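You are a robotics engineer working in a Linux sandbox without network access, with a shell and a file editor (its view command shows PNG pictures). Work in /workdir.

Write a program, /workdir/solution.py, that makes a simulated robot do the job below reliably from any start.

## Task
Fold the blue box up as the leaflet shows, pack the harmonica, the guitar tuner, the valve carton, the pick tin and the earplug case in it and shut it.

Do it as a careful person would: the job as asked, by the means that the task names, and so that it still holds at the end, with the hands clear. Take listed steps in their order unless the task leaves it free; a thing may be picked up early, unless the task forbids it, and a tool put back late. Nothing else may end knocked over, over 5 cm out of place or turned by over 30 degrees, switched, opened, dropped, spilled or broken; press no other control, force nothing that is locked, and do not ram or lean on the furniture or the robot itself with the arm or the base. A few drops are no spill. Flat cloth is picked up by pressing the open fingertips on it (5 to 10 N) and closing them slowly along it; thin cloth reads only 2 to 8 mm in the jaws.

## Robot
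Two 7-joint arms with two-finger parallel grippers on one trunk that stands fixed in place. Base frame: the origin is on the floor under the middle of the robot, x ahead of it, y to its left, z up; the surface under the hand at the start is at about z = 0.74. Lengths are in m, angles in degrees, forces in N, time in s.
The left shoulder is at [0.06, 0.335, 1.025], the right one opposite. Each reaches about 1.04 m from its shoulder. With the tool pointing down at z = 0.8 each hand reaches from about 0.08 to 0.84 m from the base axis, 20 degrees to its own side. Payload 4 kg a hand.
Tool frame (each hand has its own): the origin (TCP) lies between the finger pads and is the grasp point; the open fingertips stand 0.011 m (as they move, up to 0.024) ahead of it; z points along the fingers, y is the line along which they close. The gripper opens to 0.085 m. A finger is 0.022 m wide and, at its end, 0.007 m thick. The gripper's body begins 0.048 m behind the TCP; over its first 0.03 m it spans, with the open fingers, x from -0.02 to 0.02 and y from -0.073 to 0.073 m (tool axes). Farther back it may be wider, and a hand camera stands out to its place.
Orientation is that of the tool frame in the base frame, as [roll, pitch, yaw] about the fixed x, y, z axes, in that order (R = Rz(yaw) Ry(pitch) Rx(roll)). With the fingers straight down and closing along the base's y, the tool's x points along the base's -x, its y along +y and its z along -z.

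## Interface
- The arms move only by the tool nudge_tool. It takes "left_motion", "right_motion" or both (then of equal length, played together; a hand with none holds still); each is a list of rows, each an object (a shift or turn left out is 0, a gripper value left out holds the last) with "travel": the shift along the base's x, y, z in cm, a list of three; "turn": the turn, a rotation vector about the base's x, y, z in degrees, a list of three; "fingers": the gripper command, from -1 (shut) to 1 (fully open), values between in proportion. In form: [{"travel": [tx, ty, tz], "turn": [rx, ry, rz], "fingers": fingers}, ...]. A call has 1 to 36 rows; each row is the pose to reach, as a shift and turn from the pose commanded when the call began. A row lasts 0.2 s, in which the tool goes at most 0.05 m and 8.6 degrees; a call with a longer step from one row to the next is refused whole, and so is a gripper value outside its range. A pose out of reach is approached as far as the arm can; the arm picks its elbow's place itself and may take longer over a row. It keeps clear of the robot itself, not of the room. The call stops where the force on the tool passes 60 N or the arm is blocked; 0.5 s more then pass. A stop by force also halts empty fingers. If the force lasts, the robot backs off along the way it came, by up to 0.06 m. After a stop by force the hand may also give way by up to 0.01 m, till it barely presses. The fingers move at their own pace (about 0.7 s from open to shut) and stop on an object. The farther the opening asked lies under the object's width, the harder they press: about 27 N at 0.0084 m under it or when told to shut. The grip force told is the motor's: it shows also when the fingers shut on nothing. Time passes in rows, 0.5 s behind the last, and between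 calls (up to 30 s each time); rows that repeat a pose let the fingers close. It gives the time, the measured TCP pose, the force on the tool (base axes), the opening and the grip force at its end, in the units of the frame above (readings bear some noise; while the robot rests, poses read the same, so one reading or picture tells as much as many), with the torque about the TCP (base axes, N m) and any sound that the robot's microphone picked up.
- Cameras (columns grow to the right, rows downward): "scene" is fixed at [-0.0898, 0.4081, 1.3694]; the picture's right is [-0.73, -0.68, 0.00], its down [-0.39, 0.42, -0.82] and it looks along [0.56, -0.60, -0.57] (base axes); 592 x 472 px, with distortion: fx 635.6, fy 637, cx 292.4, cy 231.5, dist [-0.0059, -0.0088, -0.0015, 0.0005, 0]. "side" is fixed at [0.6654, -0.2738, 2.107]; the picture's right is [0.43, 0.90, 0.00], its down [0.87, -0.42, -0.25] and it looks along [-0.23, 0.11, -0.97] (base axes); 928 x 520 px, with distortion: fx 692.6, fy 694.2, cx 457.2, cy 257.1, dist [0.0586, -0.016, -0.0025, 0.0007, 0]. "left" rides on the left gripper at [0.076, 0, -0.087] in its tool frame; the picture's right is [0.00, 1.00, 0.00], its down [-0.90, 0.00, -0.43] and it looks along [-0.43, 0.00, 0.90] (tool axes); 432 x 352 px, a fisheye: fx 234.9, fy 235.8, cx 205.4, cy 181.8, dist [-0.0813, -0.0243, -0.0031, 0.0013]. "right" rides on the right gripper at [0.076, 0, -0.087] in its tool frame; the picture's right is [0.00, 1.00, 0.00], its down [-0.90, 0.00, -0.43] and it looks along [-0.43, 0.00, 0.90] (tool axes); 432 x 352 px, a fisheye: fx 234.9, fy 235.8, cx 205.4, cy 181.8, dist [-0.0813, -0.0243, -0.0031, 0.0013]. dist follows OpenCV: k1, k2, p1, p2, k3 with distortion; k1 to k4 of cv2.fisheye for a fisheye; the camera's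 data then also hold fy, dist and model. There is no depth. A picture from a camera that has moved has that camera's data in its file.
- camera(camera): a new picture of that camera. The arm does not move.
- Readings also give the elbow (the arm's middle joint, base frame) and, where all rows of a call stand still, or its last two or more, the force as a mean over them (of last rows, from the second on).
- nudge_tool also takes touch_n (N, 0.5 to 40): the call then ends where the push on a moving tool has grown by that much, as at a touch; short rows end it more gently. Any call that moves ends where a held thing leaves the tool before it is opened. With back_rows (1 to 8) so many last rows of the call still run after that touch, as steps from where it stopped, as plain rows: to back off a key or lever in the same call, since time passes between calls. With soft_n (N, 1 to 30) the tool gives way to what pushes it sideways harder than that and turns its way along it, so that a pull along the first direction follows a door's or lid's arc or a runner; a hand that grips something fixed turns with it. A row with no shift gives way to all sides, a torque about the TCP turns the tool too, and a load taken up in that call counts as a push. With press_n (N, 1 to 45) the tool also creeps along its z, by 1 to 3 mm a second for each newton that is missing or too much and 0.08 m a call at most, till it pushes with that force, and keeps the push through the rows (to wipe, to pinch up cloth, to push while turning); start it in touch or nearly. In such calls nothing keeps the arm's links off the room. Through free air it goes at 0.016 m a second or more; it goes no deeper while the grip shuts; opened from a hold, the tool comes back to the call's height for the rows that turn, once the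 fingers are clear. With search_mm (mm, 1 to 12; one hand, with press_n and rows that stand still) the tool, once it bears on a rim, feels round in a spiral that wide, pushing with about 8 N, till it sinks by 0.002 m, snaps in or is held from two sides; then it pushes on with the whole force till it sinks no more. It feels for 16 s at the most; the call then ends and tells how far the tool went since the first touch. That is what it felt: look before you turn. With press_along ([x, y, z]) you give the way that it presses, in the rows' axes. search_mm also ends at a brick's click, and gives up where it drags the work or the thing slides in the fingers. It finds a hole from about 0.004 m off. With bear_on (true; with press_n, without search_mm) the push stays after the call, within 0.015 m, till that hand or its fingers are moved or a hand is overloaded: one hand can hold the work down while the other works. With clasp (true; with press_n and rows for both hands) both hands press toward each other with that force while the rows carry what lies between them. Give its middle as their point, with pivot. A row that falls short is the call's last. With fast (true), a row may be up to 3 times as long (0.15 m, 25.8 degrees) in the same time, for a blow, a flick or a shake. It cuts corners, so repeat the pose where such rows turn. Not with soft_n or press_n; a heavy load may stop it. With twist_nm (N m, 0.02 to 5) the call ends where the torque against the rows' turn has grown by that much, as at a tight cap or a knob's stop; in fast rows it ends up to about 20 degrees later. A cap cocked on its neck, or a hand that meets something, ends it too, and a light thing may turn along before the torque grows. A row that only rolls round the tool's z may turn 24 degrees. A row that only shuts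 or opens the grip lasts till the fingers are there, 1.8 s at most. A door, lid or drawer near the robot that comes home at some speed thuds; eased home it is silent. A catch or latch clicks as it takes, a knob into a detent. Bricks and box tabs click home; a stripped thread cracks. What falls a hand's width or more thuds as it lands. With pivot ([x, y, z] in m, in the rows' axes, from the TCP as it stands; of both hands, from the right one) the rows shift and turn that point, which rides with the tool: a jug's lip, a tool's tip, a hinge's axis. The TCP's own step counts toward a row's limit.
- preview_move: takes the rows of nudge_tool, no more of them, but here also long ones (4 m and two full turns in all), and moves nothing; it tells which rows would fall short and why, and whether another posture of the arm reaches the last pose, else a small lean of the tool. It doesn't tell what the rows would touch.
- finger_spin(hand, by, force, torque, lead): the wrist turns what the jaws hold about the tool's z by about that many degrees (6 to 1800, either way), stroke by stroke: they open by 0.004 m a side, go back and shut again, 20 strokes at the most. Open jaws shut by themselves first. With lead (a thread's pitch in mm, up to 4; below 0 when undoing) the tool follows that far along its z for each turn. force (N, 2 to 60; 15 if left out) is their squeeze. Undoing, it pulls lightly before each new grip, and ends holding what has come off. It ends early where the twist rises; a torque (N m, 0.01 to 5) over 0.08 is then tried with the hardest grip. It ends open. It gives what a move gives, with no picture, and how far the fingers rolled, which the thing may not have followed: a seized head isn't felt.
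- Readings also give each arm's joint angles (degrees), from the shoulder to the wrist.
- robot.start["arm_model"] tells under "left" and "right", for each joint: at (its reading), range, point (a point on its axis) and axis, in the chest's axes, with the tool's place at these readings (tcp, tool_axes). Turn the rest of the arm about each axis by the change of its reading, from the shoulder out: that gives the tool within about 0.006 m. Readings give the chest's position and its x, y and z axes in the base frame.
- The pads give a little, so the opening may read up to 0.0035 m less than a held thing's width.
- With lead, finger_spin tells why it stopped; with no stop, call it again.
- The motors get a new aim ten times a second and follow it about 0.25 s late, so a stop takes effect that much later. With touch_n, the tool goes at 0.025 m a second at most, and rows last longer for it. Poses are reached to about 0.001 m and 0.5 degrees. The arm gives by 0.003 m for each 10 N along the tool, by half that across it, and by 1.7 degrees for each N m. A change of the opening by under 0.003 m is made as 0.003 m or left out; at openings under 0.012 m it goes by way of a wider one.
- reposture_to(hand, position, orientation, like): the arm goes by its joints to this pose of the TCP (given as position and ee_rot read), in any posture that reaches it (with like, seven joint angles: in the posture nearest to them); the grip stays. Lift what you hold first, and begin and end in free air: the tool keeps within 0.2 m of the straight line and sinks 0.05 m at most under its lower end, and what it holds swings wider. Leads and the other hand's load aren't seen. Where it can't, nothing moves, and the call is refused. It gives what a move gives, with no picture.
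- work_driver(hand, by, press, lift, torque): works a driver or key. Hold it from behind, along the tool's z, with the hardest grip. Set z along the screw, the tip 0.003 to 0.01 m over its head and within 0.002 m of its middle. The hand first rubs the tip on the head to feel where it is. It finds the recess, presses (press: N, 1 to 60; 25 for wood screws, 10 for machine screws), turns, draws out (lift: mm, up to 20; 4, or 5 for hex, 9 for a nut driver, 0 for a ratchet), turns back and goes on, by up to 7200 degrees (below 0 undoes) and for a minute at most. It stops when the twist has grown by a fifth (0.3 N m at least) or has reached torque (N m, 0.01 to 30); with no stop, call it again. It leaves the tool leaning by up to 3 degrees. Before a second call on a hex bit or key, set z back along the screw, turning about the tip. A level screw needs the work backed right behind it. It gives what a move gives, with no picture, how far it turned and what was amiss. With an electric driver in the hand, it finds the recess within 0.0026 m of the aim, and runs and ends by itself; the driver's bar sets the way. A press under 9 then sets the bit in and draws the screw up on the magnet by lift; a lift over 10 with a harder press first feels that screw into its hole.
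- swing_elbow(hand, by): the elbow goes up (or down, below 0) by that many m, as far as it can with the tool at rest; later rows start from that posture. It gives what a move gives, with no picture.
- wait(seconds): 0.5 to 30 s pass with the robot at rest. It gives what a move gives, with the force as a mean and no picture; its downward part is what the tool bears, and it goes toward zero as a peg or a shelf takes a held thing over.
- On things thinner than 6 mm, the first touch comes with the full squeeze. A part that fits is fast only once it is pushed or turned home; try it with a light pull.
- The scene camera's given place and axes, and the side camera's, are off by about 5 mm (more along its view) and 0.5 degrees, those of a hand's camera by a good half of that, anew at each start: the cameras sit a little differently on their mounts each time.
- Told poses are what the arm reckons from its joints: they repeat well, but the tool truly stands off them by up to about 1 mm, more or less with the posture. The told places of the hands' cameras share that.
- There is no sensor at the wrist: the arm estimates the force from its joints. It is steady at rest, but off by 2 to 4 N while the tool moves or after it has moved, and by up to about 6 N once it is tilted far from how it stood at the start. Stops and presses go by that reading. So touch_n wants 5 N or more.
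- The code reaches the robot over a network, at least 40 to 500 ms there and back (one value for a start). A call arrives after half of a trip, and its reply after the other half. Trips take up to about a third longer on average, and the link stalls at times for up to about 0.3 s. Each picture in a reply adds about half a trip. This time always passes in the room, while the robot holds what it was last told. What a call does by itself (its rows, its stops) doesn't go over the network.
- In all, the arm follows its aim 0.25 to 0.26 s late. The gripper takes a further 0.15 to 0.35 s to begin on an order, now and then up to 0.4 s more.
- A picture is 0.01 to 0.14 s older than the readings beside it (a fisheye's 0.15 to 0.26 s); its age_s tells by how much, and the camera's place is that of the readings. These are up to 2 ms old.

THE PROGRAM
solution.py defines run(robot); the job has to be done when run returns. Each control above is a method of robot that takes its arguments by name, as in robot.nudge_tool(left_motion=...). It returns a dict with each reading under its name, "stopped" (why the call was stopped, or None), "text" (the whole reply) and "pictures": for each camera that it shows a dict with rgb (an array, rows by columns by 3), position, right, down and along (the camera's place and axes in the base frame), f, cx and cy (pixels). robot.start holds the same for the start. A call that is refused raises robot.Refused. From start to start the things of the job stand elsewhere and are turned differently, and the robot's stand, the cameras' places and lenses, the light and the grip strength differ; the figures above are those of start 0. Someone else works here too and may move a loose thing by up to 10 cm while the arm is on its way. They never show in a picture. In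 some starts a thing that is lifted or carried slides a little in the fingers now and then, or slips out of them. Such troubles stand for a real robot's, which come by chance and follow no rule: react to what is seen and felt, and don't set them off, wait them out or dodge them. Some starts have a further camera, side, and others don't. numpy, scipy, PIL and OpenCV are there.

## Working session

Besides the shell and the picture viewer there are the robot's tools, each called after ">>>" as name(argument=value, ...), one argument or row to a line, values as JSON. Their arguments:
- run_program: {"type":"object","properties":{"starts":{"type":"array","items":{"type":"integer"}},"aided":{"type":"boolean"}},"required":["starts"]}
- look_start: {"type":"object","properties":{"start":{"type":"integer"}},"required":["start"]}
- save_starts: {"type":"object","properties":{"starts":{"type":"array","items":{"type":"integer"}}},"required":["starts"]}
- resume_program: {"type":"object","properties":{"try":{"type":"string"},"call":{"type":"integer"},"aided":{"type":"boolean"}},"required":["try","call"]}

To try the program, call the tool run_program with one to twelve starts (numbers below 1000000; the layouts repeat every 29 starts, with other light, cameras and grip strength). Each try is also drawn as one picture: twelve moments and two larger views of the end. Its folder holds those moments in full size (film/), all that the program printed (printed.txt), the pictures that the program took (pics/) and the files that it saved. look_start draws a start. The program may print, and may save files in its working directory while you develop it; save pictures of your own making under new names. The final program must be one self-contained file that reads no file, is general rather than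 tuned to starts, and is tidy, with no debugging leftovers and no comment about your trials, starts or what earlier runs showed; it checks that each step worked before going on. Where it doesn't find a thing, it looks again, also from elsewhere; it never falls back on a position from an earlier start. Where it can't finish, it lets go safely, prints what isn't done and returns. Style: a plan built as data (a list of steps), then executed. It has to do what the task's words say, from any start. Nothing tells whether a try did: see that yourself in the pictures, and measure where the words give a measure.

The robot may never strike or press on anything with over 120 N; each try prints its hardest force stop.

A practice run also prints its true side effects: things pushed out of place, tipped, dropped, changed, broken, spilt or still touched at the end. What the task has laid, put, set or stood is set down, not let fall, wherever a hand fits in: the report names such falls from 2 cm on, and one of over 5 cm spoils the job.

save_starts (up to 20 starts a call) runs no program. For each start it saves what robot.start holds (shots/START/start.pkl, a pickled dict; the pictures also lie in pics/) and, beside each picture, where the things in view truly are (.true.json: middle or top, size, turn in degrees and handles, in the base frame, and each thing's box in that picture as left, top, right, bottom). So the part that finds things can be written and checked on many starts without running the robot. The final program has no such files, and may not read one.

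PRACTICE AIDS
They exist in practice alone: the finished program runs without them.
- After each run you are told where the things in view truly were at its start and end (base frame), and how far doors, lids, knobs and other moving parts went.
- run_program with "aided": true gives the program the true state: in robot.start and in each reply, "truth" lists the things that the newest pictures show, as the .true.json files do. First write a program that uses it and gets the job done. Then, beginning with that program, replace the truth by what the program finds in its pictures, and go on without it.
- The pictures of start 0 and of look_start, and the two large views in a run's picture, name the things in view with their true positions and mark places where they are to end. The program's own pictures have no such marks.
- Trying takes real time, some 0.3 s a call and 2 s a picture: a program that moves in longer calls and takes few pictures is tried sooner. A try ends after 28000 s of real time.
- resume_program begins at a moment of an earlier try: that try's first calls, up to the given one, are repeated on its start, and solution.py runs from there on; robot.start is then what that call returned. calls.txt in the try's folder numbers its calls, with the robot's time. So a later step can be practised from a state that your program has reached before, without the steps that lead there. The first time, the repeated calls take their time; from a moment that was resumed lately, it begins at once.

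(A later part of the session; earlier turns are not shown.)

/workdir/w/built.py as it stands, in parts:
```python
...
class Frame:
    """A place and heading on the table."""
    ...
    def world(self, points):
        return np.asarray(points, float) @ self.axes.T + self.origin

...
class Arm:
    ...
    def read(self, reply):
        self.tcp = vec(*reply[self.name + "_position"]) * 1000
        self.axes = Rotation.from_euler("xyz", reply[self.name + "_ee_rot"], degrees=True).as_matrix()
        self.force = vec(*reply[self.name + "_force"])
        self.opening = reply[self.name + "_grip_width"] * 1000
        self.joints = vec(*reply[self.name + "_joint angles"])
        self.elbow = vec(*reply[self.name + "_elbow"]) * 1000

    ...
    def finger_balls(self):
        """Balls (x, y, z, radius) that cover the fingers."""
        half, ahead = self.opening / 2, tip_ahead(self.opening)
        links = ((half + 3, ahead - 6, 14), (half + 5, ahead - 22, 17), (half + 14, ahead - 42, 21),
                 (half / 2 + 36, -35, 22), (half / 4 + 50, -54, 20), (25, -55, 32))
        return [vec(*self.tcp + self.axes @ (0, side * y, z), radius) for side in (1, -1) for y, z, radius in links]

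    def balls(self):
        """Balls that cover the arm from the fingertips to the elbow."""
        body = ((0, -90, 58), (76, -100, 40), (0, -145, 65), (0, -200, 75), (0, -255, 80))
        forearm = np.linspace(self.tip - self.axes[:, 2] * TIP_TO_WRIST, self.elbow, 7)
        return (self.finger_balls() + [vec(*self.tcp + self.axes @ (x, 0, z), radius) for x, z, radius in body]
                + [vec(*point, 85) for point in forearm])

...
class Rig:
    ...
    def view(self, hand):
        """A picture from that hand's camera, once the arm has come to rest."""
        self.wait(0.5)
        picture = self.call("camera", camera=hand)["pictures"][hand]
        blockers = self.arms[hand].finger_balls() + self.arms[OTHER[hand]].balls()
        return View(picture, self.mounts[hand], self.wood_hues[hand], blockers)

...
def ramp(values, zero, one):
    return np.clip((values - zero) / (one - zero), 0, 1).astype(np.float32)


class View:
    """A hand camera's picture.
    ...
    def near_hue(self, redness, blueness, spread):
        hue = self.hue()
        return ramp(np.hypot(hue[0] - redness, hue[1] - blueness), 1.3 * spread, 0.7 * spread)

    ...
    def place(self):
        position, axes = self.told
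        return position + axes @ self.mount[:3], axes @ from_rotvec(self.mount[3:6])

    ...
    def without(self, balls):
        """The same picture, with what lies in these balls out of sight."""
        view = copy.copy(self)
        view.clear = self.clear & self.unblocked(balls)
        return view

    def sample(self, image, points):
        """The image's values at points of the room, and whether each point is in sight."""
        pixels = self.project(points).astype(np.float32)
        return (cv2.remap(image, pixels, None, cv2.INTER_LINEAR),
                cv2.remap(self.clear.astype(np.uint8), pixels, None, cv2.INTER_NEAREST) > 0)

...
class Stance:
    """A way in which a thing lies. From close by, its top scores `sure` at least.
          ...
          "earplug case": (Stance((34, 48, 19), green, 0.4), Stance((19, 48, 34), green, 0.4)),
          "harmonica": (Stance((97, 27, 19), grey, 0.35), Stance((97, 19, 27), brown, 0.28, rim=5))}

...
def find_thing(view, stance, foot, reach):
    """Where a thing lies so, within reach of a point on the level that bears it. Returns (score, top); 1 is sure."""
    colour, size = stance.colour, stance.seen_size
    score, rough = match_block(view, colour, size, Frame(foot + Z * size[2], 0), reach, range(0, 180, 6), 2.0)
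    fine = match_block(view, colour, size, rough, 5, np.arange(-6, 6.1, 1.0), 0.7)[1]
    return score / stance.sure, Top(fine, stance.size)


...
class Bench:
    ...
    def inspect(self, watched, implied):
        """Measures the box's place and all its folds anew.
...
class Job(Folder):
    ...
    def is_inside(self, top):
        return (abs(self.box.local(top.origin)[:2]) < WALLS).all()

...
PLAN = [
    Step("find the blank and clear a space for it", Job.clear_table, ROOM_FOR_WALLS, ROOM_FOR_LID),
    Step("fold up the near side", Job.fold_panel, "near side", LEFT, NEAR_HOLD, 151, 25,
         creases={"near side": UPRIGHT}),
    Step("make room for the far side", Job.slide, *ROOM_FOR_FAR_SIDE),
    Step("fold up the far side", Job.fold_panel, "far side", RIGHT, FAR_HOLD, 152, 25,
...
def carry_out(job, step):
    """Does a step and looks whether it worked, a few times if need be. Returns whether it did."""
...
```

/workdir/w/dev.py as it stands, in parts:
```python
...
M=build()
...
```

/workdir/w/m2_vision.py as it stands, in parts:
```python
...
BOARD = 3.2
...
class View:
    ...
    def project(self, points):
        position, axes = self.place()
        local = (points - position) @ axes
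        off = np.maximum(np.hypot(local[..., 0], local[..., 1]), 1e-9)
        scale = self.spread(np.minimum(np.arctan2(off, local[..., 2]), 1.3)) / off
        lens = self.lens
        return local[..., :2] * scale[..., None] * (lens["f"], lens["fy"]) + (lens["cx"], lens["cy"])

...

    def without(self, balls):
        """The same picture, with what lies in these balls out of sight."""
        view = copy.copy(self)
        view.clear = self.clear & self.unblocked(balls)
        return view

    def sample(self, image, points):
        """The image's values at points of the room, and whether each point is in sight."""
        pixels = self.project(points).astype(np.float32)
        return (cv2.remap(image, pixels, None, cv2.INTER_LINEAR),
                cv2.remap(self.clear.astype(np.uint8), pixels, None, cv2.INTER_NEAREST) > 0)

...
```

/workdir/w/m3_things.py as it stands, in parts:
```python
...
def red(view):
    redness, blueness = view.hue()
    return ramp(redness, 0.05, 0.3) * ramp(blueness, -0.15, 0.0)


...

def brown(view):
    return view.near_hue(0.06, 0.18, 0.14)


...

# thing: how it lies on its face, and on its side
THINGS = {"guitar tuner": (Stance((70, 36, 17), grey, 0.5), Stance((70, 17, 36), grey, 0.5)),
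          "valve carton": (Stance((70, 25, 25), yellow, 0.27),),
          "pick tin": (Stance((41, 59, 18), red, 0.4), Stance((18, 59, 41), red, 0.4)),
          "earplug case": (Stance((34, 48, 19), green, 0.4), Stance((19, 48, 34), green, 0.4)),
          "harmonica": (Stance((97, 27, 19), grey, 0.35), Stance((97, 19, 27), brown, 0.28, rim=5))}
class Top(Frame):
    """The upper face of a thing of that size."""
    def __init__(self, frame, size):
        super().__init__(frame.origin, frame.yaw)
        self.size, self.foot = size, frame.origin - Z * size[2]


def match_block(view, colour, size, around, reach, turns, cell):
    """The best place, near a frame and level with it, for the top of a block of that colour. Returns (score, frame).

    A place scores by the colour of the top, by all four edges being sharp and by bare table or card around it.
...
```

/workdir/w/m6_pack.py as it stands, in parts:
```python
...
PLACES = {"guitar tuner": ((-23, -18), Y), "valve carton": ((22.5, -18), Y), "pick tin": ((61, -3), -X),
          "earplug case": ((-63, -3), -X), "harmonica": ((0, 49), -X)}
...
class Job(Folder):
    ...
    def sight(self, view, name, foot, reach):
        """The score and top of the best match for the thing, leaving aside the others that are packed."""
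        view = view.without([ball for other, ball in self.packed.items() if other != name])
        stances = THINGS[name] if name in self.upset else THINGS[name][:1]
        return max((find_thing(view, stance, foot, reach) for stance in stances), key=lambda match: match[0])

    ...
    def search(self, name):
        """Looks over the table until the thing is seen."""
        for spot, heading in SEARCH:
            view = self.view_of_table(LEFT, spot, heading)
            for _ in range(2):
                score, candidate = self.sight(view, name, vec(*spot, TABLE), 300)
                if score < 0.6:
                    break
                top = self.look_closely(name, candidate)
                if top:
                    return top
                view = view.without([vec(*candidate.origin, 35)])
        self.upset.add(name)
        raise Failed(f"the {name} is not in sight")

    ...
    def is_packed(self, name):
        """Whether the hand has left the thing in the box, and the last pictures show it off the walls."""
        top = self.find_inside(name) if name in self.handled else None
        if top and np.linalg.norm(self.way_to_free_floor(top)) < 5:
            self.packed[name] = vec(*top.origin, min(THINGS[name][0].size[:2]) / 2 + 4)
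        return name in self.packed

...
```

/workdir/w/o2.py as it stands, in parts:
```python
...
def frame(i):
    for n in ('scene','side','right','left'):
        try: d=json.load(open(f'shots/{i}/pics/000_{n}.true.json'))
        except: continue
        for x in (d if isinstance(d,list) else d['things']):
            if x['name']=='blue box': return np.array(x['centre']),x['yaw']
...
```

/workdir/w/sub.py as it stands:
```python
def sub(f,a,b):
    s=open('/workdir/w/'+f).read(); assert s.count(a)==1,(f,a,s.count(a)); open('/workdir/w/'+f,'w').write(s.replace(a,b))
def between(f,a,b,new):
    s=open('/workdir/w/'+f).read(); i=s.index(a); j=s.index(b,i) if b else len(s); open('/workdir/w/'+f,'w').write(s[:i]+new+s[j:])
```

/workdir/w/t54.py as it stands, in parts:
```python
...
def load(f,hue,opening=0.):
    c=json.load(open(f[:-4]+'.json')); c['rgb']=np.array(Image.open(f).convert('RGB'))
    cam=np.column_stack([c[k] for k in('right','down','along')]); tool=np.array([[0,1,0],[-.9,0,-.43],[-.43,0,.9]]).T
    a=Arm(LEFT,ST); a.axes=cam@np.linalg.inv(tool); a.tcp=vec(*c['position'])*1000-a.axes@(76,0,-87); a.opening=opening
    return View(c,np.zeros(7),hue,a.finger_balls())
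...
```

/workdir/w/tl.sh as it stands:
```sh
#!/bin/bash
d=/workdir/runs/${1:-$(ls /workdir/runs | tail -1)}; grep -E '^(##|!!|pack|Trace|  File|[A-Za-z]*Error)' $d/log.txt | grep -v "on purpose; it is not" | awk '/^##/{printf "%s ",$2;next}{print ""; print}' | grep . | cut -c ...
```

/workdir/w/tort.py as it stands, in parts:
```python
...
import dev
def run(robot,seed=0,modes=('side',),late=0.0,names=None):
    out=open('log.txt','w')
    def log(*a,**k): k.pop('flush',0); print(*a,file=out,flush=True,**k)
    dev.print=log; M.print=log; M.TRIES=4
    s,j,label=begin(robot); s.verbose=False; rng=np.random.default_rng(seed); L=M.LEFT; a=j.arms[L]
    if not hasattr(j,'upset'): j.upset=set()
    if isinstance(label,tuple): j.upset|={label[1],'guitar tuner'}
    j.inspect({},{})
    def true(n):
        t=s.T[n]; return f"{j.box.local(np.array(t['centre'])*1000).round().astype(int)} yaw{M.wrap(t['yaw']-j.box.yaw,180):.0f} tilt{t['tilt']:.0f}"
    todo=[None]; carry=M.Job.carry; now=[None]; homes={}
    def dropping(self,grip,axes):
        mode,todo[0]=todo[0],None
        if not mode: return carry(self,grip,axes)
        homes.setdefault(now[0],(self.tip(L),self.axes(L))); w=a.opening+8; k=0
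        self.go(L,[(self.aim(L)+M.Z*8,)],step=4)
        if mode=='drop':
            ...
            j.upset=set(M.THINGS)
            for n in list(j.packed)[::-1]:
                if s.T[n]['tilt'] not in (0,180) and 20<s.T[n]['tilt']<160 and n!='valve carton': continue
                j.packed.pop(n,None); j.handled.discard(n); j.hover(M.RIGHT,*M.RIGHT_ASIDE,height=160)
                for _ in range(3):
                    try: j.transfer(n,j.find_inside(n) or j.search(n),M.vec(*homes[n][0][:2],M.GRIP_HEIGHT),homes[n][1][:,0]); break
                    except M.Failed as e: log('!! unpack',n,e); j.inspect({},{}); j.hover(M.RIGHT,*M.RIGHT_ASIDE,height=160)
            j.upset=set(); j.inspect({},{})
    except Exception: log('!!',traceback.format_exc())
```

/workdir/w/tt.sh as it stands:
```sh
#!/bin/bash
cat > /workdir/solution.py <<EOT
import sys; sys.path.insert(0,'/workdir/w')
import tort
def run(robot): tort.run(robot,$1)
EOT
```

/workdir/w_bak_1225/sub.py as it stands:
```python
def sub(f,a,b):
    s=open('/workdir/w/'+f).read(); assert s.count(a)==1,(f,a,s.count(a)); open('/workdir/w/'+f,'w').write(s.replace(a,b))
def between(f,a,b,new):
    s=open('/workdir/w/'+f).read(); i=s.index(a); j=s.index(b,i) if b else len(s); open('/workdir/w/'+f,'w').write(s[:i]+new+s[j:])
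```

View /workdir/w/a.png

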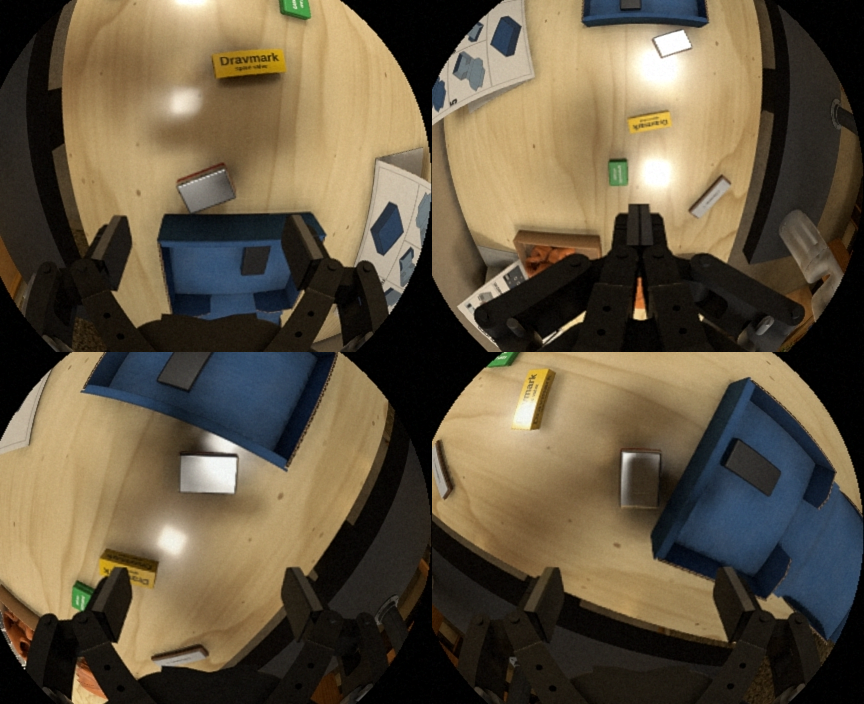

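```bash
cd /workdir/w; cat > t56.py <<'E'
from t54 import *
f=max(glob.glob('states/1552.*'),key=os.path.getmtime); j=pickle.load(open(f,'rb'))[0]; hue=j.rig.wood_hues[LEFT]
R='/workdir/runs/091_start212/'
cams=[int(l.split()[0]) for l in open(R+'calls.txt') if l.split()[3]=='camera' and int(l.split()[0])>351]
fs=sorted(f for f in glob.glob(R+'pics/*.png') if not os.path.basename(f).startswith('000')); fs=fs[-len(cams):]
sel=[f for n,f in zip(cams,fs) if n>=455 and 'left' in f][:13]
p=j.box.world(vec(45,-121,0))
def metal(v): return np.maximum(v.near_hue(-0.08,0.2,0.17),ramp(v.rgb.min(axis=2),190,220))
for f in sel:
    v=load(f,hue).without([vec(493,-155,760,22)]); s=os.path.basename(f)[:3]+f' h{v.place()[0][2]-740:.0f} '+str(np.round([v.sample(x,(p+Z*18)[None,None])[0].item() for x in v.hue()],2).tolist())
    for col in (grey,metal):
        sc,t=find_thing(v,Stance((41,59,18),col,1),p,200); s+=f' {sc:.2f}@{np.linalg.norm(t.foot-p):.0f}'
        sc,t=find_thing(v.without([vec(*p+Z*15,40)]),Stance((41,59,18),col,1),p+vec(60,200,0),200); s+=f'({sc:.2f})'
    print(s)
E
python t56.py
```

```text
508 h243 [-0.1, 0.29] 0.34@6(0.09) 0.39@3(0.09)
513 h301 [-0.12, 0.27] 0.61@7(0.15) 0.55@9(0.15)
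519 h400 [-0.15, 0.34] 0.56@3(0.12) 0.58@3(0.14)
522 h235 [-0.13, 0.3] 0.25@13(0.11) 0.30@3(0.16)
525 h235 [0.02, 0.01] 0.19@125(0.11) 0.19@3(0.11)
528 h235 [-0.12, 0.28] 0.57@3(0.10) 0.57@2(0.15)
532 h400 [0.02, -0.04] 0.09@136(0.09) 0.09@136(0.09)
535 h402 [-0.01, 0.18] 0.30@10(0.10) 0.35@10(0.10)
538 h400 [-0.12, 0.28] 0.31@4(0.19) 0.23@1(0.20)
541 h400 [-0.16, 0.33] 0.62@6(0.13) 0.65@5(0.13)
544 h236 [-0.14, 0.31] 0.32@2(0.08) 0.33@2(0.13)
547 h236 [0.04, -0.01] 0.19@125(0.11) 0.18@125(0.12)
550 h236 [-0.12, 0.27] 0.53@2(0.13) 0.59@2(0.16)
```

```bash
cd /workdir/w; python - <<'E'
from sub import sub
sub('m3_things.py','''def brown(view):''','''def metal(view):
    return np.maximum(view.near_hue(-0.08, 0.2, 0.17), ramp(view.rgb.min(axis=2), 190, 220))


def brown(view):''')
sub('m3_things.py','''# thing: how it lies on its face, and on its side''','''# thing: how it lies to begin with, and how else it may lie after a fall''')
sub('m3_things.py','''Stance((18, 59, 41), red, 0.4)),''','''Stance((41, 59, 18), metal, 0.3),
                       Stance((18, 59, 41), lambda view: np.maximum(red(view), metal(view)), 0.35)),''')
E
cat > t57.py <<'E'
from t54 import *
import re
def hand_load(f,j,h):
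    c=json.load(open(f[:-4]+'.json')); c['rgb']=np.array(Image.open(f).convert('RGB'))
    return View(c,j.rig.mounts[h],j.rig.wood_hues[h],j.arms[h].finger_balls()+j.arms[OTHER[h]].balls())
def one(r):
    R=f'/workdir/runs/{r}/'; out=[]
    cams=[int(l.split()[0]) for l in open(R+'calls.txt') if l.split()[3]=='camera']
    fs=sorted(f for f in glob.glob(R+'pics/*.png') if not os.path.basename(f).startswith('000')); P=dict(zip(cams,fs))
    for k,n,t in re.findall(r'== (2[1-5]): call (\d+) t=(\d+)',open(R+'log.txt').read()):
        js=[x[0] for x in (pickle.load(open(f,'rb')) for f in glob.glob('states/*.pkl') if abs(float(os.path.basename(f).split('_')[0])-int(t))<0.6) if x[1]==int(n)]
        j=js[0]; n=int(n); views=[hand_load(P[n-2],j,LEFT),hand_load(P[n],j,RIGHT)]; s=f'{r[9:]} {k}'
        for name in THINGS:
            if name in j.packed or name=='valve carton': continue
            s+=f' | {name[:3]}'
            for st in THINGS[name]:
                m=[find_thing(v.without(list(j.packed.values())),st,j.box.world(Z*(BOARD+l)),100) for v in views for l in (0,20)]
                s+=f' {max([sc for sc,t in m if j.is_inside(t)]+[0]):.2f}'
        out.append(s)
    return '\n'.join(out)
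if __name__=='__main__':
    from multiprocessing import Pool
    with Pool(2) as p: print('\n'.join(p.map(one,['077_start207','077_start209','077_start213','077_start214'])))
E
time python t57.py
```

```text
207 21 | gui 0.14 0.32 | pic 0.07 0.29 0.47 | ear 0.00 0.06 | har 0.13 0.53
207 22 | pic 0.38 0.83 0.89 | ear 0.34 0.28 | har 0.54 0.62
207 23 | pic 0.36 0.79 0.83 | ear 0.35 0.40 | har 0.53 0.70
207 24 | ear 0.40 0.46 | har 0.51 0.62
207 25 | har 0.68 0.68
209 21 | gui 0.17 0.20 | pic 0.00 0.13 0.32 | ear 0.00 0.03 | har 0.21 0.54
209 22 | pic 0.33 0.70 0.87 | ear 0.32 0.27 | har 0.68 0.89
209 23 | pic 0.28 0.60 0.83 | ear 0.35 0.41 | har 0.58 0.57
209 24 | ear 0.40 0.47 | har 0.56 0.68
209 25 | har 0.70 0.83
213 21 | gui 0.07 0.12 | pic 0.01 0.08 0.18 | ear 0.00 0.01 | har 0.16 0.47
213 22 | pic 0.44 0.95 0.93 | ear 0.33 0.32 | har 0.47 0.58
213 23 | pic 0.39 0.83 0.88 | ear 0.34 0.37 | har 0.48 0.61
213 24 | ear 0.46 0.47 | har 0.48 0.62
213 25 | har 0.59 0.56
214 21 | gui 0.05 0.12 | pic 0.01 0.06 0.17 | ear 0.00 0.04 | har 0.15 0.68
214 22 | pic 0.30 0.67 0.96 | ear 0.31 0.32 | har 0.62 0.69
214 23 | pic 0.33 0.71 0.90 | ear 0.34 0.37 | har 0.58 0.69
214 24 | ear 0.37 0.43 | har 0.61 0.58
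214 25 | har 0.63 0.58
real	1m39.392s
user	3m9.793s
sys	0m1.528s
```

```bash
cd /workdir/w; python - <<'E'
from sub import sub,between
between('m2_vision.py','    def without(self, balls):','    def sample(self','''    def without(self, solids):
        """The same picture, with these convex solids out of sight. Each is given by its corners."""
        view, hidden = copy.copy(self), np.zeros(self.clear.shape, np.uint8)
        for corners in solids:
            cv2.fillConvexPoly(hidden, cv2.convexHull(np.rint(self.project(corners)).astype(np.int32)), 1)
        view.clear = self.clear & (hidden == 0)
        return view

''')
sub('m3_things.py','''        self.size, self.foot = size, frame.origin - Z * size[2]
''','''        self.size, self.foot = size, frame.origin - Z * size[2]

    def corners(self, margin):
        half = self.size / (2, 2, 1) + (margin, margin, 0)
        return self.world([half * (x, y, z) for x in (-1, 1) for y in (-1, 1) for z in (-1, 0)])
''')
sub('m6_pack.py','[ball for other, ball in self.packed.items() if other != name]','[top.corners(3) for other, top in self.packed.items() if other != name]')
sub('m6_pack.py','view.without([vec(*candidate.origin, 35)])','view.without([candidate.corners(8)])')
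sub('m6_pack.py','self.packed[name] = vec(*top.origin, min(THINGS[name][0].size[:2]) / 2 + 4)','self.packed[name] = top')
sub('t57.py',"""        for name in THINGS:
            if name in j.packed or name=='valve carton': continue
""","""        j.packed={m:Top(Frame(b[:3],j.box.yaw+90*PLACES[m][1][1]),THINGS[m][0].size) for m,b in j.packed.items()}; j.upset=set(); j.views=views
        for m in list(j.packed)[-1:]: s+=' T'+','.join(f"{j.sight(v,m,j.box.world(Z*BOARD),100)[0]:.1f}" for v in views)
        for name in THINGS:
            if name in j.packed or name=='valve carton' or k=='21': continue
""")
sub('t57.py',"v.without(list(j.packed.values()))","v.without([t.corners(3) for t in j.packed.values()])")
sub('t57.py',"2[1-5]","2[2-6]")
E
time python t57.py
```

```text
207 22 T1.2,1.6 | pic 0.15 0.25 0.27 | ear 0.15 0.18 | har 0.20 0.62
207 23 T3.4,2.5 | pic 0.15 0.24 0.25 | ear 0.17 0.21 | har 0.21 0.70
207 24 T1.8,1.9 | ear 0.20 0.30 | har 0.34 0.62
207 25 T1.2,1.4 | har 0.45 0.68
207 26 T2.3,2.4
209 22 T1.2,1.4 | pic 0.17 0.22 0.25 | ear 0.16 0.18 | har 0.23 0.89
209 23 T3.2,2.7 | pic 0.17 0.22 0.35 | ear 0.18 0.19 | har 0.22 0.57
209 24 T1.9,2.0 | ear 0.18 0.23 | har 0.24 0.68
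209 25 T0.8,1.0 | har 0.48 0.81
209 26 T2.4,2.5
213 22 T0.8,1.7 | pic 0.13 0.17 0.24 | ear 0.13 0.18 | har 0.20 0.58
213 23 T3.1,3.2 | pic 0.16 0.21 0.22 | ear 0.18 0.19 | har 0.22 0.61
213 24 T1.6,2.1 | ear 0.22 0.23 | har 0.25 0.62
213 25 T1.2,1.2 | har 0.39 0.56
213 26 T2.5,2.8
214 22 T0.9,1.5 | pic 0.16 0.22 0.20 | ear 0.17 0.18 | har 0.21 0.69
214 23 T3.0,3.3 | pic 0.17 0.22 0.26 | ear 0.18 0.20 | har 0.22 0.69
214 24 T1.4,1.8 | ear 0.22 0.27 | har 0.30 0.58
214 25 T1.7,1.5 | har 0.43 0.58
214 26 T2.3,2.4
real	1m4.884s
user	2m3.889s
sys	0m0.238s
```

```bash
cd /workdir/w; python - <<'E'
from sub import sub,between
sub('tort.py',"    j.inspect({},{})\n    def true","    j.packed={m:b if isinstance(b,M.Top) else M.Top(M.Frame(b[:3],j.box.yaw+90*M.PLACES[m][1][1]),M.THINGS[m][0].size) for m,b in j.packed.items()}\n    j.inspect({},{})\n    def true")
sub('tort.py',"    except Exception: log","        if finish:\n            for st in M.PLAN[-2:]: log('!! ',st.what,M.carry_out(j,st))\n    except Exception: log")
sub('tort.py',"names=None):","names=None,finish=False):")
sub('m3_things.py','brown, 0.28','brown, 0.3')
E
python -c "import dev"; awk 'length>120' built.py; ./tt.sh "seed=1,modes=(None,),finish=True"
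```

```text
(no output)
```

>>> resume_program(
  try="089_start212",
  call=707,
  aided=true,
)

```text
start 212: the program ran to its end; ended at 1857 s after 124 calls; force stops 0; side effects: valve carton was dropped, not set down; earplug case was dropped, not set down; valve carton was let fall 6 cm into its place; earplug case was let fall 5 cm into its place; picture: runs/092_start212/film.png
truly, at the start (base frame, m): blue box middle [0.423, -0.178, 0.741], turned 154.0 degrees; harmonica middle [0.334, 0.234, 0.749], turned 53.0 degrees; blue box inside top [0.422, -0.179, 0.743], turned 154.0 degrees; guitar tuner middle [0.436, 0.252, 0.748], turned 101.0 degrees; valve carton middle [0.459, 0.087, 0.752], turned 12.0 degrees; pick tin middle [0.557, 0.087, 0.749], turned -94.0 degrees; earplug case middle [0.513, 0.181, 0.749], turned 91.0 degrees; orange t-shirt middle [0.665, 0.445, 0.778], its own corners (two of the hem, then the upper outer ends) [[0.653, 0.426, 0.745], [0.662, 0.477, 0.746], [0.635, 0.533, 0.745], [0.726, 0.395, 0.745]], the middle of its top edge [0.658, 0.47, 0.813], 18% lying open; blue box left side middle [0.534, -0.231, 0.741], turned to 0.0 degrees (shut 90.0, open 0.0); blue box left front ear middle [0.58, -0.134, 0.741], turned to -0.0 degrees (shut 90.0, open 0.0); folded orange t-shirt middle [0.413, 0.49, 0.771], turned -89.0 degrees; blue box front wall middle [0.47, -0.08, 0.741], turned to -0.0 degrees (shut 90.0, open 0.0); card tray middle [0.665, 0.455, 0.762], turned -90.0 degrees; blue box wall top middle [0.483, -0.053, 0.741], turned to -0.0 degrees (shut 90.0, open 0.0); folded orange t-shirt middle [0.423, 0.495, 0.75], turned -91.0 degrees; blue box left back ear middle [0.488, -0.328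, 0.741], turned to 0.0 degrees (shut 90.0, open 0.0)
truly, at the end (base frame, m): blue box middle [0.47, -0.174, 0.741], turned -179.0 degrees; harmonica middle [0.475, -0.222, 0.757], turned -178.0 degrees; blue box inside top [0.47, -0.176, 0.743], turned -179.0 degrees; valve carton middle [0.449, -0.156, 0.755], turned -88.0 degrees; pick tin middle [0.417, -0.172, 0.752], turned -88.0 degrees; blue box wall top middle [0.468, -0.096, 0.795], turned to 90.3 degrees (shut 90.0, open 0.0); blue box front wall middle [0.468, -0.092, 0.768], turned to 89.5 degrees (shut 90.0, open 0.0); blue box inner wall middle [0.468, -0.099, 0.768], turned to 90.2 degrees (shut 90.0, open 0.0); blue box lid flap middle [0.468, -0.104, 0.771], turned to 85.5 degrees (shut 90.0, open 0.0); blue box lid middle [0.47, -0.181, 0.794], turned to 93.0 degrees (shut 90.0, open 0.0); blue box back wall middle [0.472, -0.257, 0.768], turned to 87.7 degrees (shut 90.0, open 0.0); blue box right back ear middle [0.405, -0.254, 0.768], turned to 89.5 degrees (shut 90.0, open 0.0); blue box left back ear middle [0.539, -0.251, 0.768], turned to 89.5 degrees (shut 90.0, open 0.0); blue box right lid wing middle [0.381, -0.18, 0.773], turned to 98.7 degrees (shut 90.0, open 0.0); blue box left lid wing middle [0.56, -0.176, 0.773], turned to 97.1 degrees (shut 90.0, open 0.0); blue box right side middle [0.373, -0.177, 0.768], turned to 89.6 degrees (shut 90.0, open 0.0)
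truly, parts that move: blue box left side turns from 90 (shut) to 0 (open) degrees: 0 at the start, 0 to 89.7 on the way, 89.6 at the end; blue box left front ear turns from 90 (shut) to 0 (open) degrees: -0 at the start, -0 to -0 on the way, -0 at the end; blue box front wall turns from 90 (shut) to 0 (open) degrees: -0 at the start, -0 to 89.5 on the way, 89.5 at the end; blue box wall top turns from 90 (shut) to 0 (open) degrees: -0 at the start, -0 to 92.1 on the way, 90.3 at the end; blue box left back ear turns from 90 (shut) to 0 (open) degrees: 0 at the start, 0 to 89.8 on the way, 89.5 at the end; blue box right lid wing turns from 90 (shut) to 0 (open) degrees: 99.7 at the start, 98.7 to 99.7 on the way, 98.7 at the end; blue box lid turns from 90 (shut) to 0 (open) degrees: 0.1 at the start, -0.2 to 93 on the way, 93 at the end; blue box lid flap turns from 90 (shut) to 0 (open) degrees: 46 at the start, 46 to 95.5 on the way, 85.5 at the end
```

```bash
cd /workdir/w; ./tl.sh "" 400
```

```text
100s:0.23@221 100f:0.20@171 100s:0.28@209 100f:0.21@175 100s:0.25@201 100f:0.21@179 300s:1.61@1 120s:1.54@2 120s:1.34@2 100s:0.96@1 100s:1.20@9 100s:0.88@14 100s:1.33@5 100s:0.87@22 100s:1.51@6 
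!! -> ok [-24 -18  21] yaw90 tilt90 call 738
100s:0.59@290 100s:0.30@269 100s:0.36@175 100s:0.29@249 100s:0.44@241 100s:0.29@232 300s:0.75@3 120s:0.69@3 120s:0.45@2 120s:0.96@3 120s:0.94@2 300s:0.67@215 120s:0.38@190 120s:0.36@226 120s:0.52@190 300s:0.62@16 120s:1.00@2 120s:0.32@14 120s:1.25@3 120s:0.64@3 100s:1.71@1 100s:1.47@2 100s:1.72@11 100s:1.63@3 100s:1.69@22 100s:1.95@4 
!! -> ok [-4 48 17] yaw-0 tilt90 call 793
100s:0.72@8 100s:1.07@9 100s:0.67@2 100s:1.23@5 100s:0.66@15 100s:1.46@6 100s:1.71@1 100s:1.47@2 100s:1.72@11 100s:1.63@3 100s:1.69@22 100s:1.95@4 
!!  keep the things off the walls True
!!  shut the lid True
```

```bash
cd /workdir/w; cat > t58.py <<'E'
from t54 import *
f=max(glob.glob('states/1552.*'),key=os.path.getmtime); j=pickle.load(open(f,'rb'))[0]; hue=j.rig.wood_hues[LEFT]
R='/workdir/runs/092_start212/'
cams=[int(l.split()[0]) for l in open(R+'calls.txt') if l.split()[3]=='camera' and int(l.split()[0])>707]
fs=sorted(f for f in glob.glob(R+'pics/*.png') if not os.path.basename(f).startswith('000')); fs=fs[-len(cams):]
sel=[f for n,f in zip(cams,fs) if 738<n<785 and 'left' in f]
p=vec(400,63,740); V=[load(f,hue) for f in sel]; V=[v for v in V if v.sample(v.blue,(p+Z*27)[None,None])[1].item()]
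print([int(v.place()[0][2]-740) for v in V]); print([np.round([v.sample(cv2.blur(x,(3,3)),(p+Z*27)[None,None])[0].item() for x in v.hue()],2).tolist() for v in V])
def reddish(v):
    r,b=v.hue(); return ramp(r,-0.06,0.0)*ramp(np.hypot(r,b),0.08,0.15)*ramp(b,-0.05,0.05)
cols={'brown':brown,'red':reddish,'any':lambda v:1-v.near_hue(0,0,0.11)}
for k,c in cols.items():
    for rim in (4,5,6):
        print(k,rim,' '.join(f"{find_thing(v,Stance((97,19,27),c,1,rim),p,20)[0]:.2f}" for v in V))
ims=[]
for v in V:
    u=v.project(p+Z*27).astype(int); ims.append(cv2.resize(np.pad(v.rgb,((60,60),(60,60),(0,0)))[u[1]:u[1]+120,u[0]:u[0]+120],(240,240)))
ims+=[ims[0]*0]*(-len(ims)%5); Image.fromarray(np.vstack([np.hstack(ims[k:k+5]) for k in range(0,len(ims),5)]).astype(np.uint8)).save('a.png')
E
python t58.py
```

```text
[400, 244, 243, 244, 244, 244, 400, 244, 244, 244, 170]
[[0.03, 0.22], [0.28, -0.09], [0.06, 0.18], [0.18, 0.02], [0.11, 0.12], [0.09, 0.14], [-0.03, 0.2], [0.07, 0.16], [0.07, 0.17], [0.13, 0.03], [0.43, -0.18]]
brown 4 0.19 0.23 0.20 0.29 0.26 0.47 0.21 0.30 0.19 0.36 0.10
brown 5 0.23 0.25 0.22 0.31 0.30 0.51 0.25 0.33 0.18 0.35 0.10
brown 6 0.22 0.21 0.21 0.29 0.25 0.47 0.25 0.28 0.18 0.34 0.11
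red 4 0.25 0.22 0.23 0.30 0.29 0.46 0.21 0.31 0.17 0.40 0.12
red 5 0.34 0.24 0.25 0.36 0.35 0.51 0.27 0.34 0.18 0.41 0.11
red 6 0.34 0.21 0.25 0.36 0.29 0.49 0.28 0.29 0.19 0.42 0.12
any 4 0.34 0.38 0.28 0.43 0.29 0.62 0.29 0.37 0.21 0.53 0.36
any 5 0.38 0.41 0.32 0.44 0.36 0.61 0.32 0.41 0.23 0.50 0.44
any 6 0.35 0.37 0.28 0.44 0.29 0.53 0.34 0.34 0.19 0.47 0.37
```

View /workdir/w/a.png

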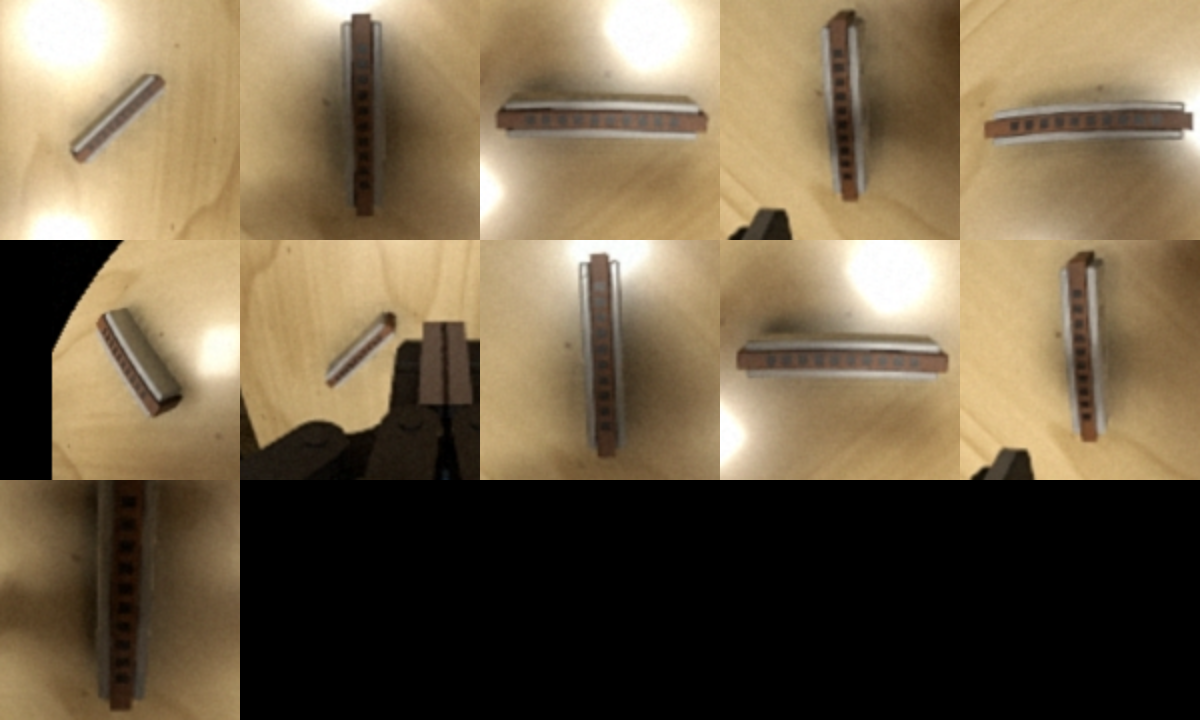

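```bash
cd /workdir/w && ls && wc -l m*.py && cat t57.py t58.py
```

```text
__pycache__
a.png
b.png
blank.npy
built.py
c.png
cam.py
cl.sh
close_ok.py
d.png
dev.py
fitk.py
fitk2.py
full.py
hooks.py
lay.py
lg.py
lg2.py
lib.py
logs
m1_rig.py
m2_vision.py
m3_things.py
m4_job.py
m5_fold.py
m6_pack.py
m7_plan.py
maps.pkl
maps2.pkl
mont.py
nw.sh
o2.py
orth.py
p.sh
pl.sh
probe1.py
q.py
rec.py
rp.py
sm.sh
sol_073.py
sol_083.py
sol_087.py
sol_088.py
sol_089.py
sp.sh
states
stub.py
sub.py
surveys.pkl
swv.py
t1.py
t10.py
t11.py
t12.py
t13.py
t14.py
t15.py
t16.py
t17.py
t18.py
t19.py
t2.py
t20.pkl
t20.py
t20_old.pkl
t21.py
t3.py
t30.py
t31.py
t32.py
t33.py
t34.py
t35.py
t36.py
t37.py
t38.py
t39.py
t4.py
t40.py
t5.py
t50.py
t51.py
t52.py
t53.py
t54.py
t55.py
t56.py
t57.py
t58.py
t6.py
t7.py
t8.py
t9.py
tl.sh
tort.py
tr.py
tr.sh
tt.sh
vt.py
x.sh
  326 m1_rig.py
  393 m2_vision.py
  117 m3_things.py
  231 m4_job.py
  280 m5_fold.py
  244 m6_pack.py
  101 m7_plan.py
   15 mont.py
 1707 total
from t54 import *
import re
def hand_load(f,j,h):
    c=json.load(open(f[:-4]+'.json')); c['rgb']=np.array(Image.open(f).convert('RGB'))
    return View(c,j.rig.mounts[h],j.rig.wood_hues[h],j.arms[h].finger_balls()+j.arms[OTHER[h]].balls())
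def one(r):
    R=f'/workdir/runs/{r}/'; out=[]
    cams=[int(l.split()[0]) for l in open(R+'calls.txt') if l.split()[3]=='camera']
    fs=sorted(f for f in glob.glob(R+'pics/*.png') if not os.path.basename(f).startswith('000')); P=dict(zip(cams,fs))
    for k,n,t in re.findall(r'== (2[2-6]): call (\d+) t=(\d+)',open(R+'log.txt').read()):
        js=[x[0] for x in (pickle.load(open(f,'rb')) for f in glob.glob('states/*.pkl') if abs(float(os.path.basename(f).split('_')[0])-int(t))<0.6) if x[1]==int(n)]
        j=js[0]; n=int(n); views=[hand_load(P[n-2],j,LEFT),hand_load(P[n],j,RIGHT)]; s=f'{r[9:]} {k}'
        j.packed={m:Top(Frame(b[:3],j.box.yaw+90*PLACES[m][1][1]),THINGS[m][0].size) for m,b in j.packed.items()}; j.upset=set(); j.views=views
        for m in list(j.packed)[-1:]: s+=' T'+','.join(f"{j.sight(v,m,j.box.world(Z*BOARD),100)[0]:.1f}" for v in views)
        for name in THINGS:
            if name in j.packed or name=='valve carton' or k=='21': continue
            s+=f' | {name[:3]}'
            for st in THINGS[name]:
                m=[find_thing(v.without([t.corners(3) for t in j.packed.values()]),st,j.box.world(Z*(BOARD+l)),100) for v in views for l in (0,20)]
                s+=f' {max([sc for sc,t in m if j.is_inside(t)]+[0]):.2f}'
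        out.append(s)
    return '\n'.join(out)
if __name__=='__main__':
    from multiprocessing import Pool
    with Pool(2) as p: print('\n'.join(p.map(one,['077_start207','077_start209','077_start213','077_start214'])))
from t54 import *
f=max(glob.glob('states/1552.*'),key=os.path.getmtime); j=pickle.load(open(f,'rb'))[0]; hue=j.rig.wood_hues[LEFT]
R='/workdir/runs/092_start212/'
cams=[int(l.split()[0]) for l in open(R+'calls.txt') if l.split()[3]=='camera' and int(l.split()[0])>707]
fs=sorted(f for f in glob.glob(R+'pics/*.png') if not os.path.basename(f).startswith('000')); fs=fs[-len(cams):]
sel=[f for n,f in zip(cams,fs) if 738<n<785 and 'left' in f]
p=vec(400,63,740); V=[load(f,hue) for f in sel]; V=[v for v in V if v.sample(v.blue,(p+Z*27)[None,None])[1].item()]
print([int(v.place()[0][2]-740) for v in V]); print([np.round([v.sample(cv2.blur(x,(3,3)),(p+Z*27)[None,None])[0].item() for x in v.hue()],2).tolist() for v in V])
def reddish(v):
    r,b=v.hue(); return ramp(r,-0.06,0.0)*ramp(np.hypot(r,b),0.08,0.15)*ramp(b,-0.05,0.05)
cols={'brown':brown,'red':reddish,'any':lambda v:1-v.near_hue(0,0,0.11)}
for k,c in cols.items():
    for rim in (4,5,6):
        print(k,rim,' '.join(f"{find_thing(v,Stance((97,19,27),c,1,rim),p,20)[0]:.2f}" for v in V))
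ims=[]
for v in V:
    u=v.project(p+Z*27).astype(int); ims.append(cv2.resize(np.pad(v.rgb,((60,60),(60,60),(0,0)))[u[1]:u[1]+120,u[0]:u[0]+120],(240,240)))
ims+=[ims[0]*0]*(-len(ims)%5); Image.fromarray(np.vstack([np.hstack(ims[k:k+5]) for k in range(0,len(ims),5)]).astype(np.uint8)).save('a.png')
```

```bash
cd /workdir/w && cat m3*.py
```

```text
# ---------------------------------------------------------------------------- the things to pack

def grey(view):
    return view.near_hue(-0.12, 0.23, 0.15)


def red(view):
    redness, blueness = view.hue()
    return ramp(redness, 0.05, 0.3) * ramp(blueness, -0.15, 0.0)


def green(view):
    redness, blueness = view.hue()
    return ramp(redness, -0.2, -0.35) * ramp(blueness, 0.25, 0.12)


def yellow(view):
    redness, blueness = view.hue()
    return ramp(blueness, -0.1, -0.35) * ramp(abs(redness), 0.3, 0.2)


def metal(view):
    return np.maximum(view.near_hue(-0.08, 0.2, 0.17), ramp(view.rgb.min(axis=2), 190, 220))


def brown(view):
    return view.near_hue(0.06, 0.18, 0.14)


class Stance:
    """A way in which a thing lies. From close by, its top scores `sure` at least.

    The size is given along the tool's x, between the jaws and upward. A pale rim along the top is left out of it.
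    """

    def __init__(self, size, colour, sure, rim=0):
        self.size, self.colour, self.sure, self.seen_size = vec(*size), colour, sure, vec(*size) - Y * 2 * rim


# thing: how it lies to begin with, and how else it may lie after a fall
THINGS = {"guitar tuner": (Stance((70, 36, 17), grey, 0.5), Stance((70, 17, 36), grey, 0.5)),
          "valve carton": (Stance((70, 25, 25), yellow, 0.27),),
          "pick tin": (Stance((41, 59, 18), red, 0.4), Stance((41, 59, 18), metal, 0.3),
                       Stance((18, 59, 41), lambda view: np.maximum(red(view), metal(view)), 0.35)),
          "earplug case": (Stance((34, 48, 19), green, 0.4), Stance((19, 48, 34), green, 0.4)),
          "harmonica": (Stance((97, 27, 19), grey, 0.35), Stance((97, 19, 27), brown, 0.3, rim=5))}


class Top(Frame):
    """The upper face of a thing of that size."""

    def __init__(self, frame, size):
        super().__init__(frame.origin, frame.yaw)
        self.size, self.foot = size, frame.origin - Z * size[2]

    def corners(self, margin):
        half = self.size / (2, 2, 1) + (margin, margin, 0)
        return self.world([half * (x, y, z) for x in (-1, 1) for y in (-1, 1) for z in (-1, 0)])


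def match_block(view, colour, size, around, reach, turns, cell):
    """The best place, near a frame and level with it, for the top of a block of that colour. Returns (score, frame).

    A place scores by the colour of the top, by all four edges being sharp and by bare table or card around it.
    What is out of sight or lost in glare gets the benefit of the doubt.
    """
    half, doubt = int((reach + max(size) / 2 + 12) / cell), 0.3
    steps = np.arange(-half, half + 1) * cell
    plane = np.dstack(np.meshgrid(steps, steps, [0.0]))
    top, seen = view.sample(np.dstack([view.logs, colour(view)]), around.world(plane))
    foot = view.sample(view.logs, around.world(plane - Z * size[2]))[0]
    ground, glare = (view.sample(image, around.world(plane))[0] for image in (view.ground(), view.glare() * doubt))
    layers = (top * np.float32((1, 1, 1, 0.6)), foot, np.maximum(top[..., 3], glare), ground, glare,
              cv2.erode(np.float32(seen), np.ones((3, 3))))
    within = np.hypot(plane[..., 0], plane[..., 1]) <= reach
    best = (0.0, around)

    def total(image, window, shift):
        summed = cv2.boxFilter(image, -1, tuple(int(side / cell) | 1 for side in window), normalize=False)
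        return cv2.warpAffine(summed, np.column_stack([np.eye(2), -shift[:2] / cell]), seen.shape)

    def mean(image, sight, window, shift):
        count = total(sight, window, shift)
        unseen = np.maximum(0.6 * np.prod(np.maximum(window, cell) / cell) - count, 1e-3)
        return np.maximum(total(image * sight, window, shift) + doubt * unseen, 0) / (count + unseen)

    def edges(image):
        slopes = [np.linalg.norm(cv2.Sobel(image, -1, *order, scale=1 / (8 * cell)), axis=2)
                  for order in ((1, 0), (0, 1))]
        return [ramp(across - along, 0.02, 0.25 / cell) for across, along in (slopes, slopes[::-1])]

    for angle in turns:
        frame, spin = around.moved((0, 0), angle), cv2.getRotationMatrix2D((half, half), float(angle), 1.0)
        top, foot, tint, ground, glare, sight = (cv2.warpAffine(layer, spin, seen.shape) for layer in layers)
        eye = frame.local(view.place()[0])
        score, margin = np.sqrt(mean(tint, sight, size[:2], np.zeros(2))), 0.0
        for axis, upper, lower in zip((X, Y), edges(top), edges(foot)):
            span = (size * (1 - axis))[:2]
            for out in (axis, -axis):
                edge = np.max([upper, lower * ((eye - plane) @ out > 0), glare], axis=0)
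                score *= mean(edge, sight, 0.8 * span, out * size / 2) ** 0.5
                margin += mean(ground, sight, span + 8 * axis[:2], out * (size / 2 + 8)) / 4
        score *= np.sqrt(margin) * within
        cell_index = np.unravel_index(np.argmax(score), score.shape)
        if score[cell_index] > best[0]:
            best = float(score[cell_index]), frame.moved(plane[cell_index])
    return best


def find_thing(view, stance, foot, reach):
    """Where a thing lies so, within reach of a point on the level that bears it. Returns (score, top); 1 is sure."""
    colour, size = stance.colour, stance.seen_size
    score, rough = match_block(view, colour, size, Frame(foot + Z * size[2], 0), reach, range(0, 180, 6), 2.0)
    fine = match_block(view, colour, size, rough, 5, np.arange(-6, 6.1, 1.0), 0.7)[1]
    return score / stance.sure, Top(fine, stance.size)
```

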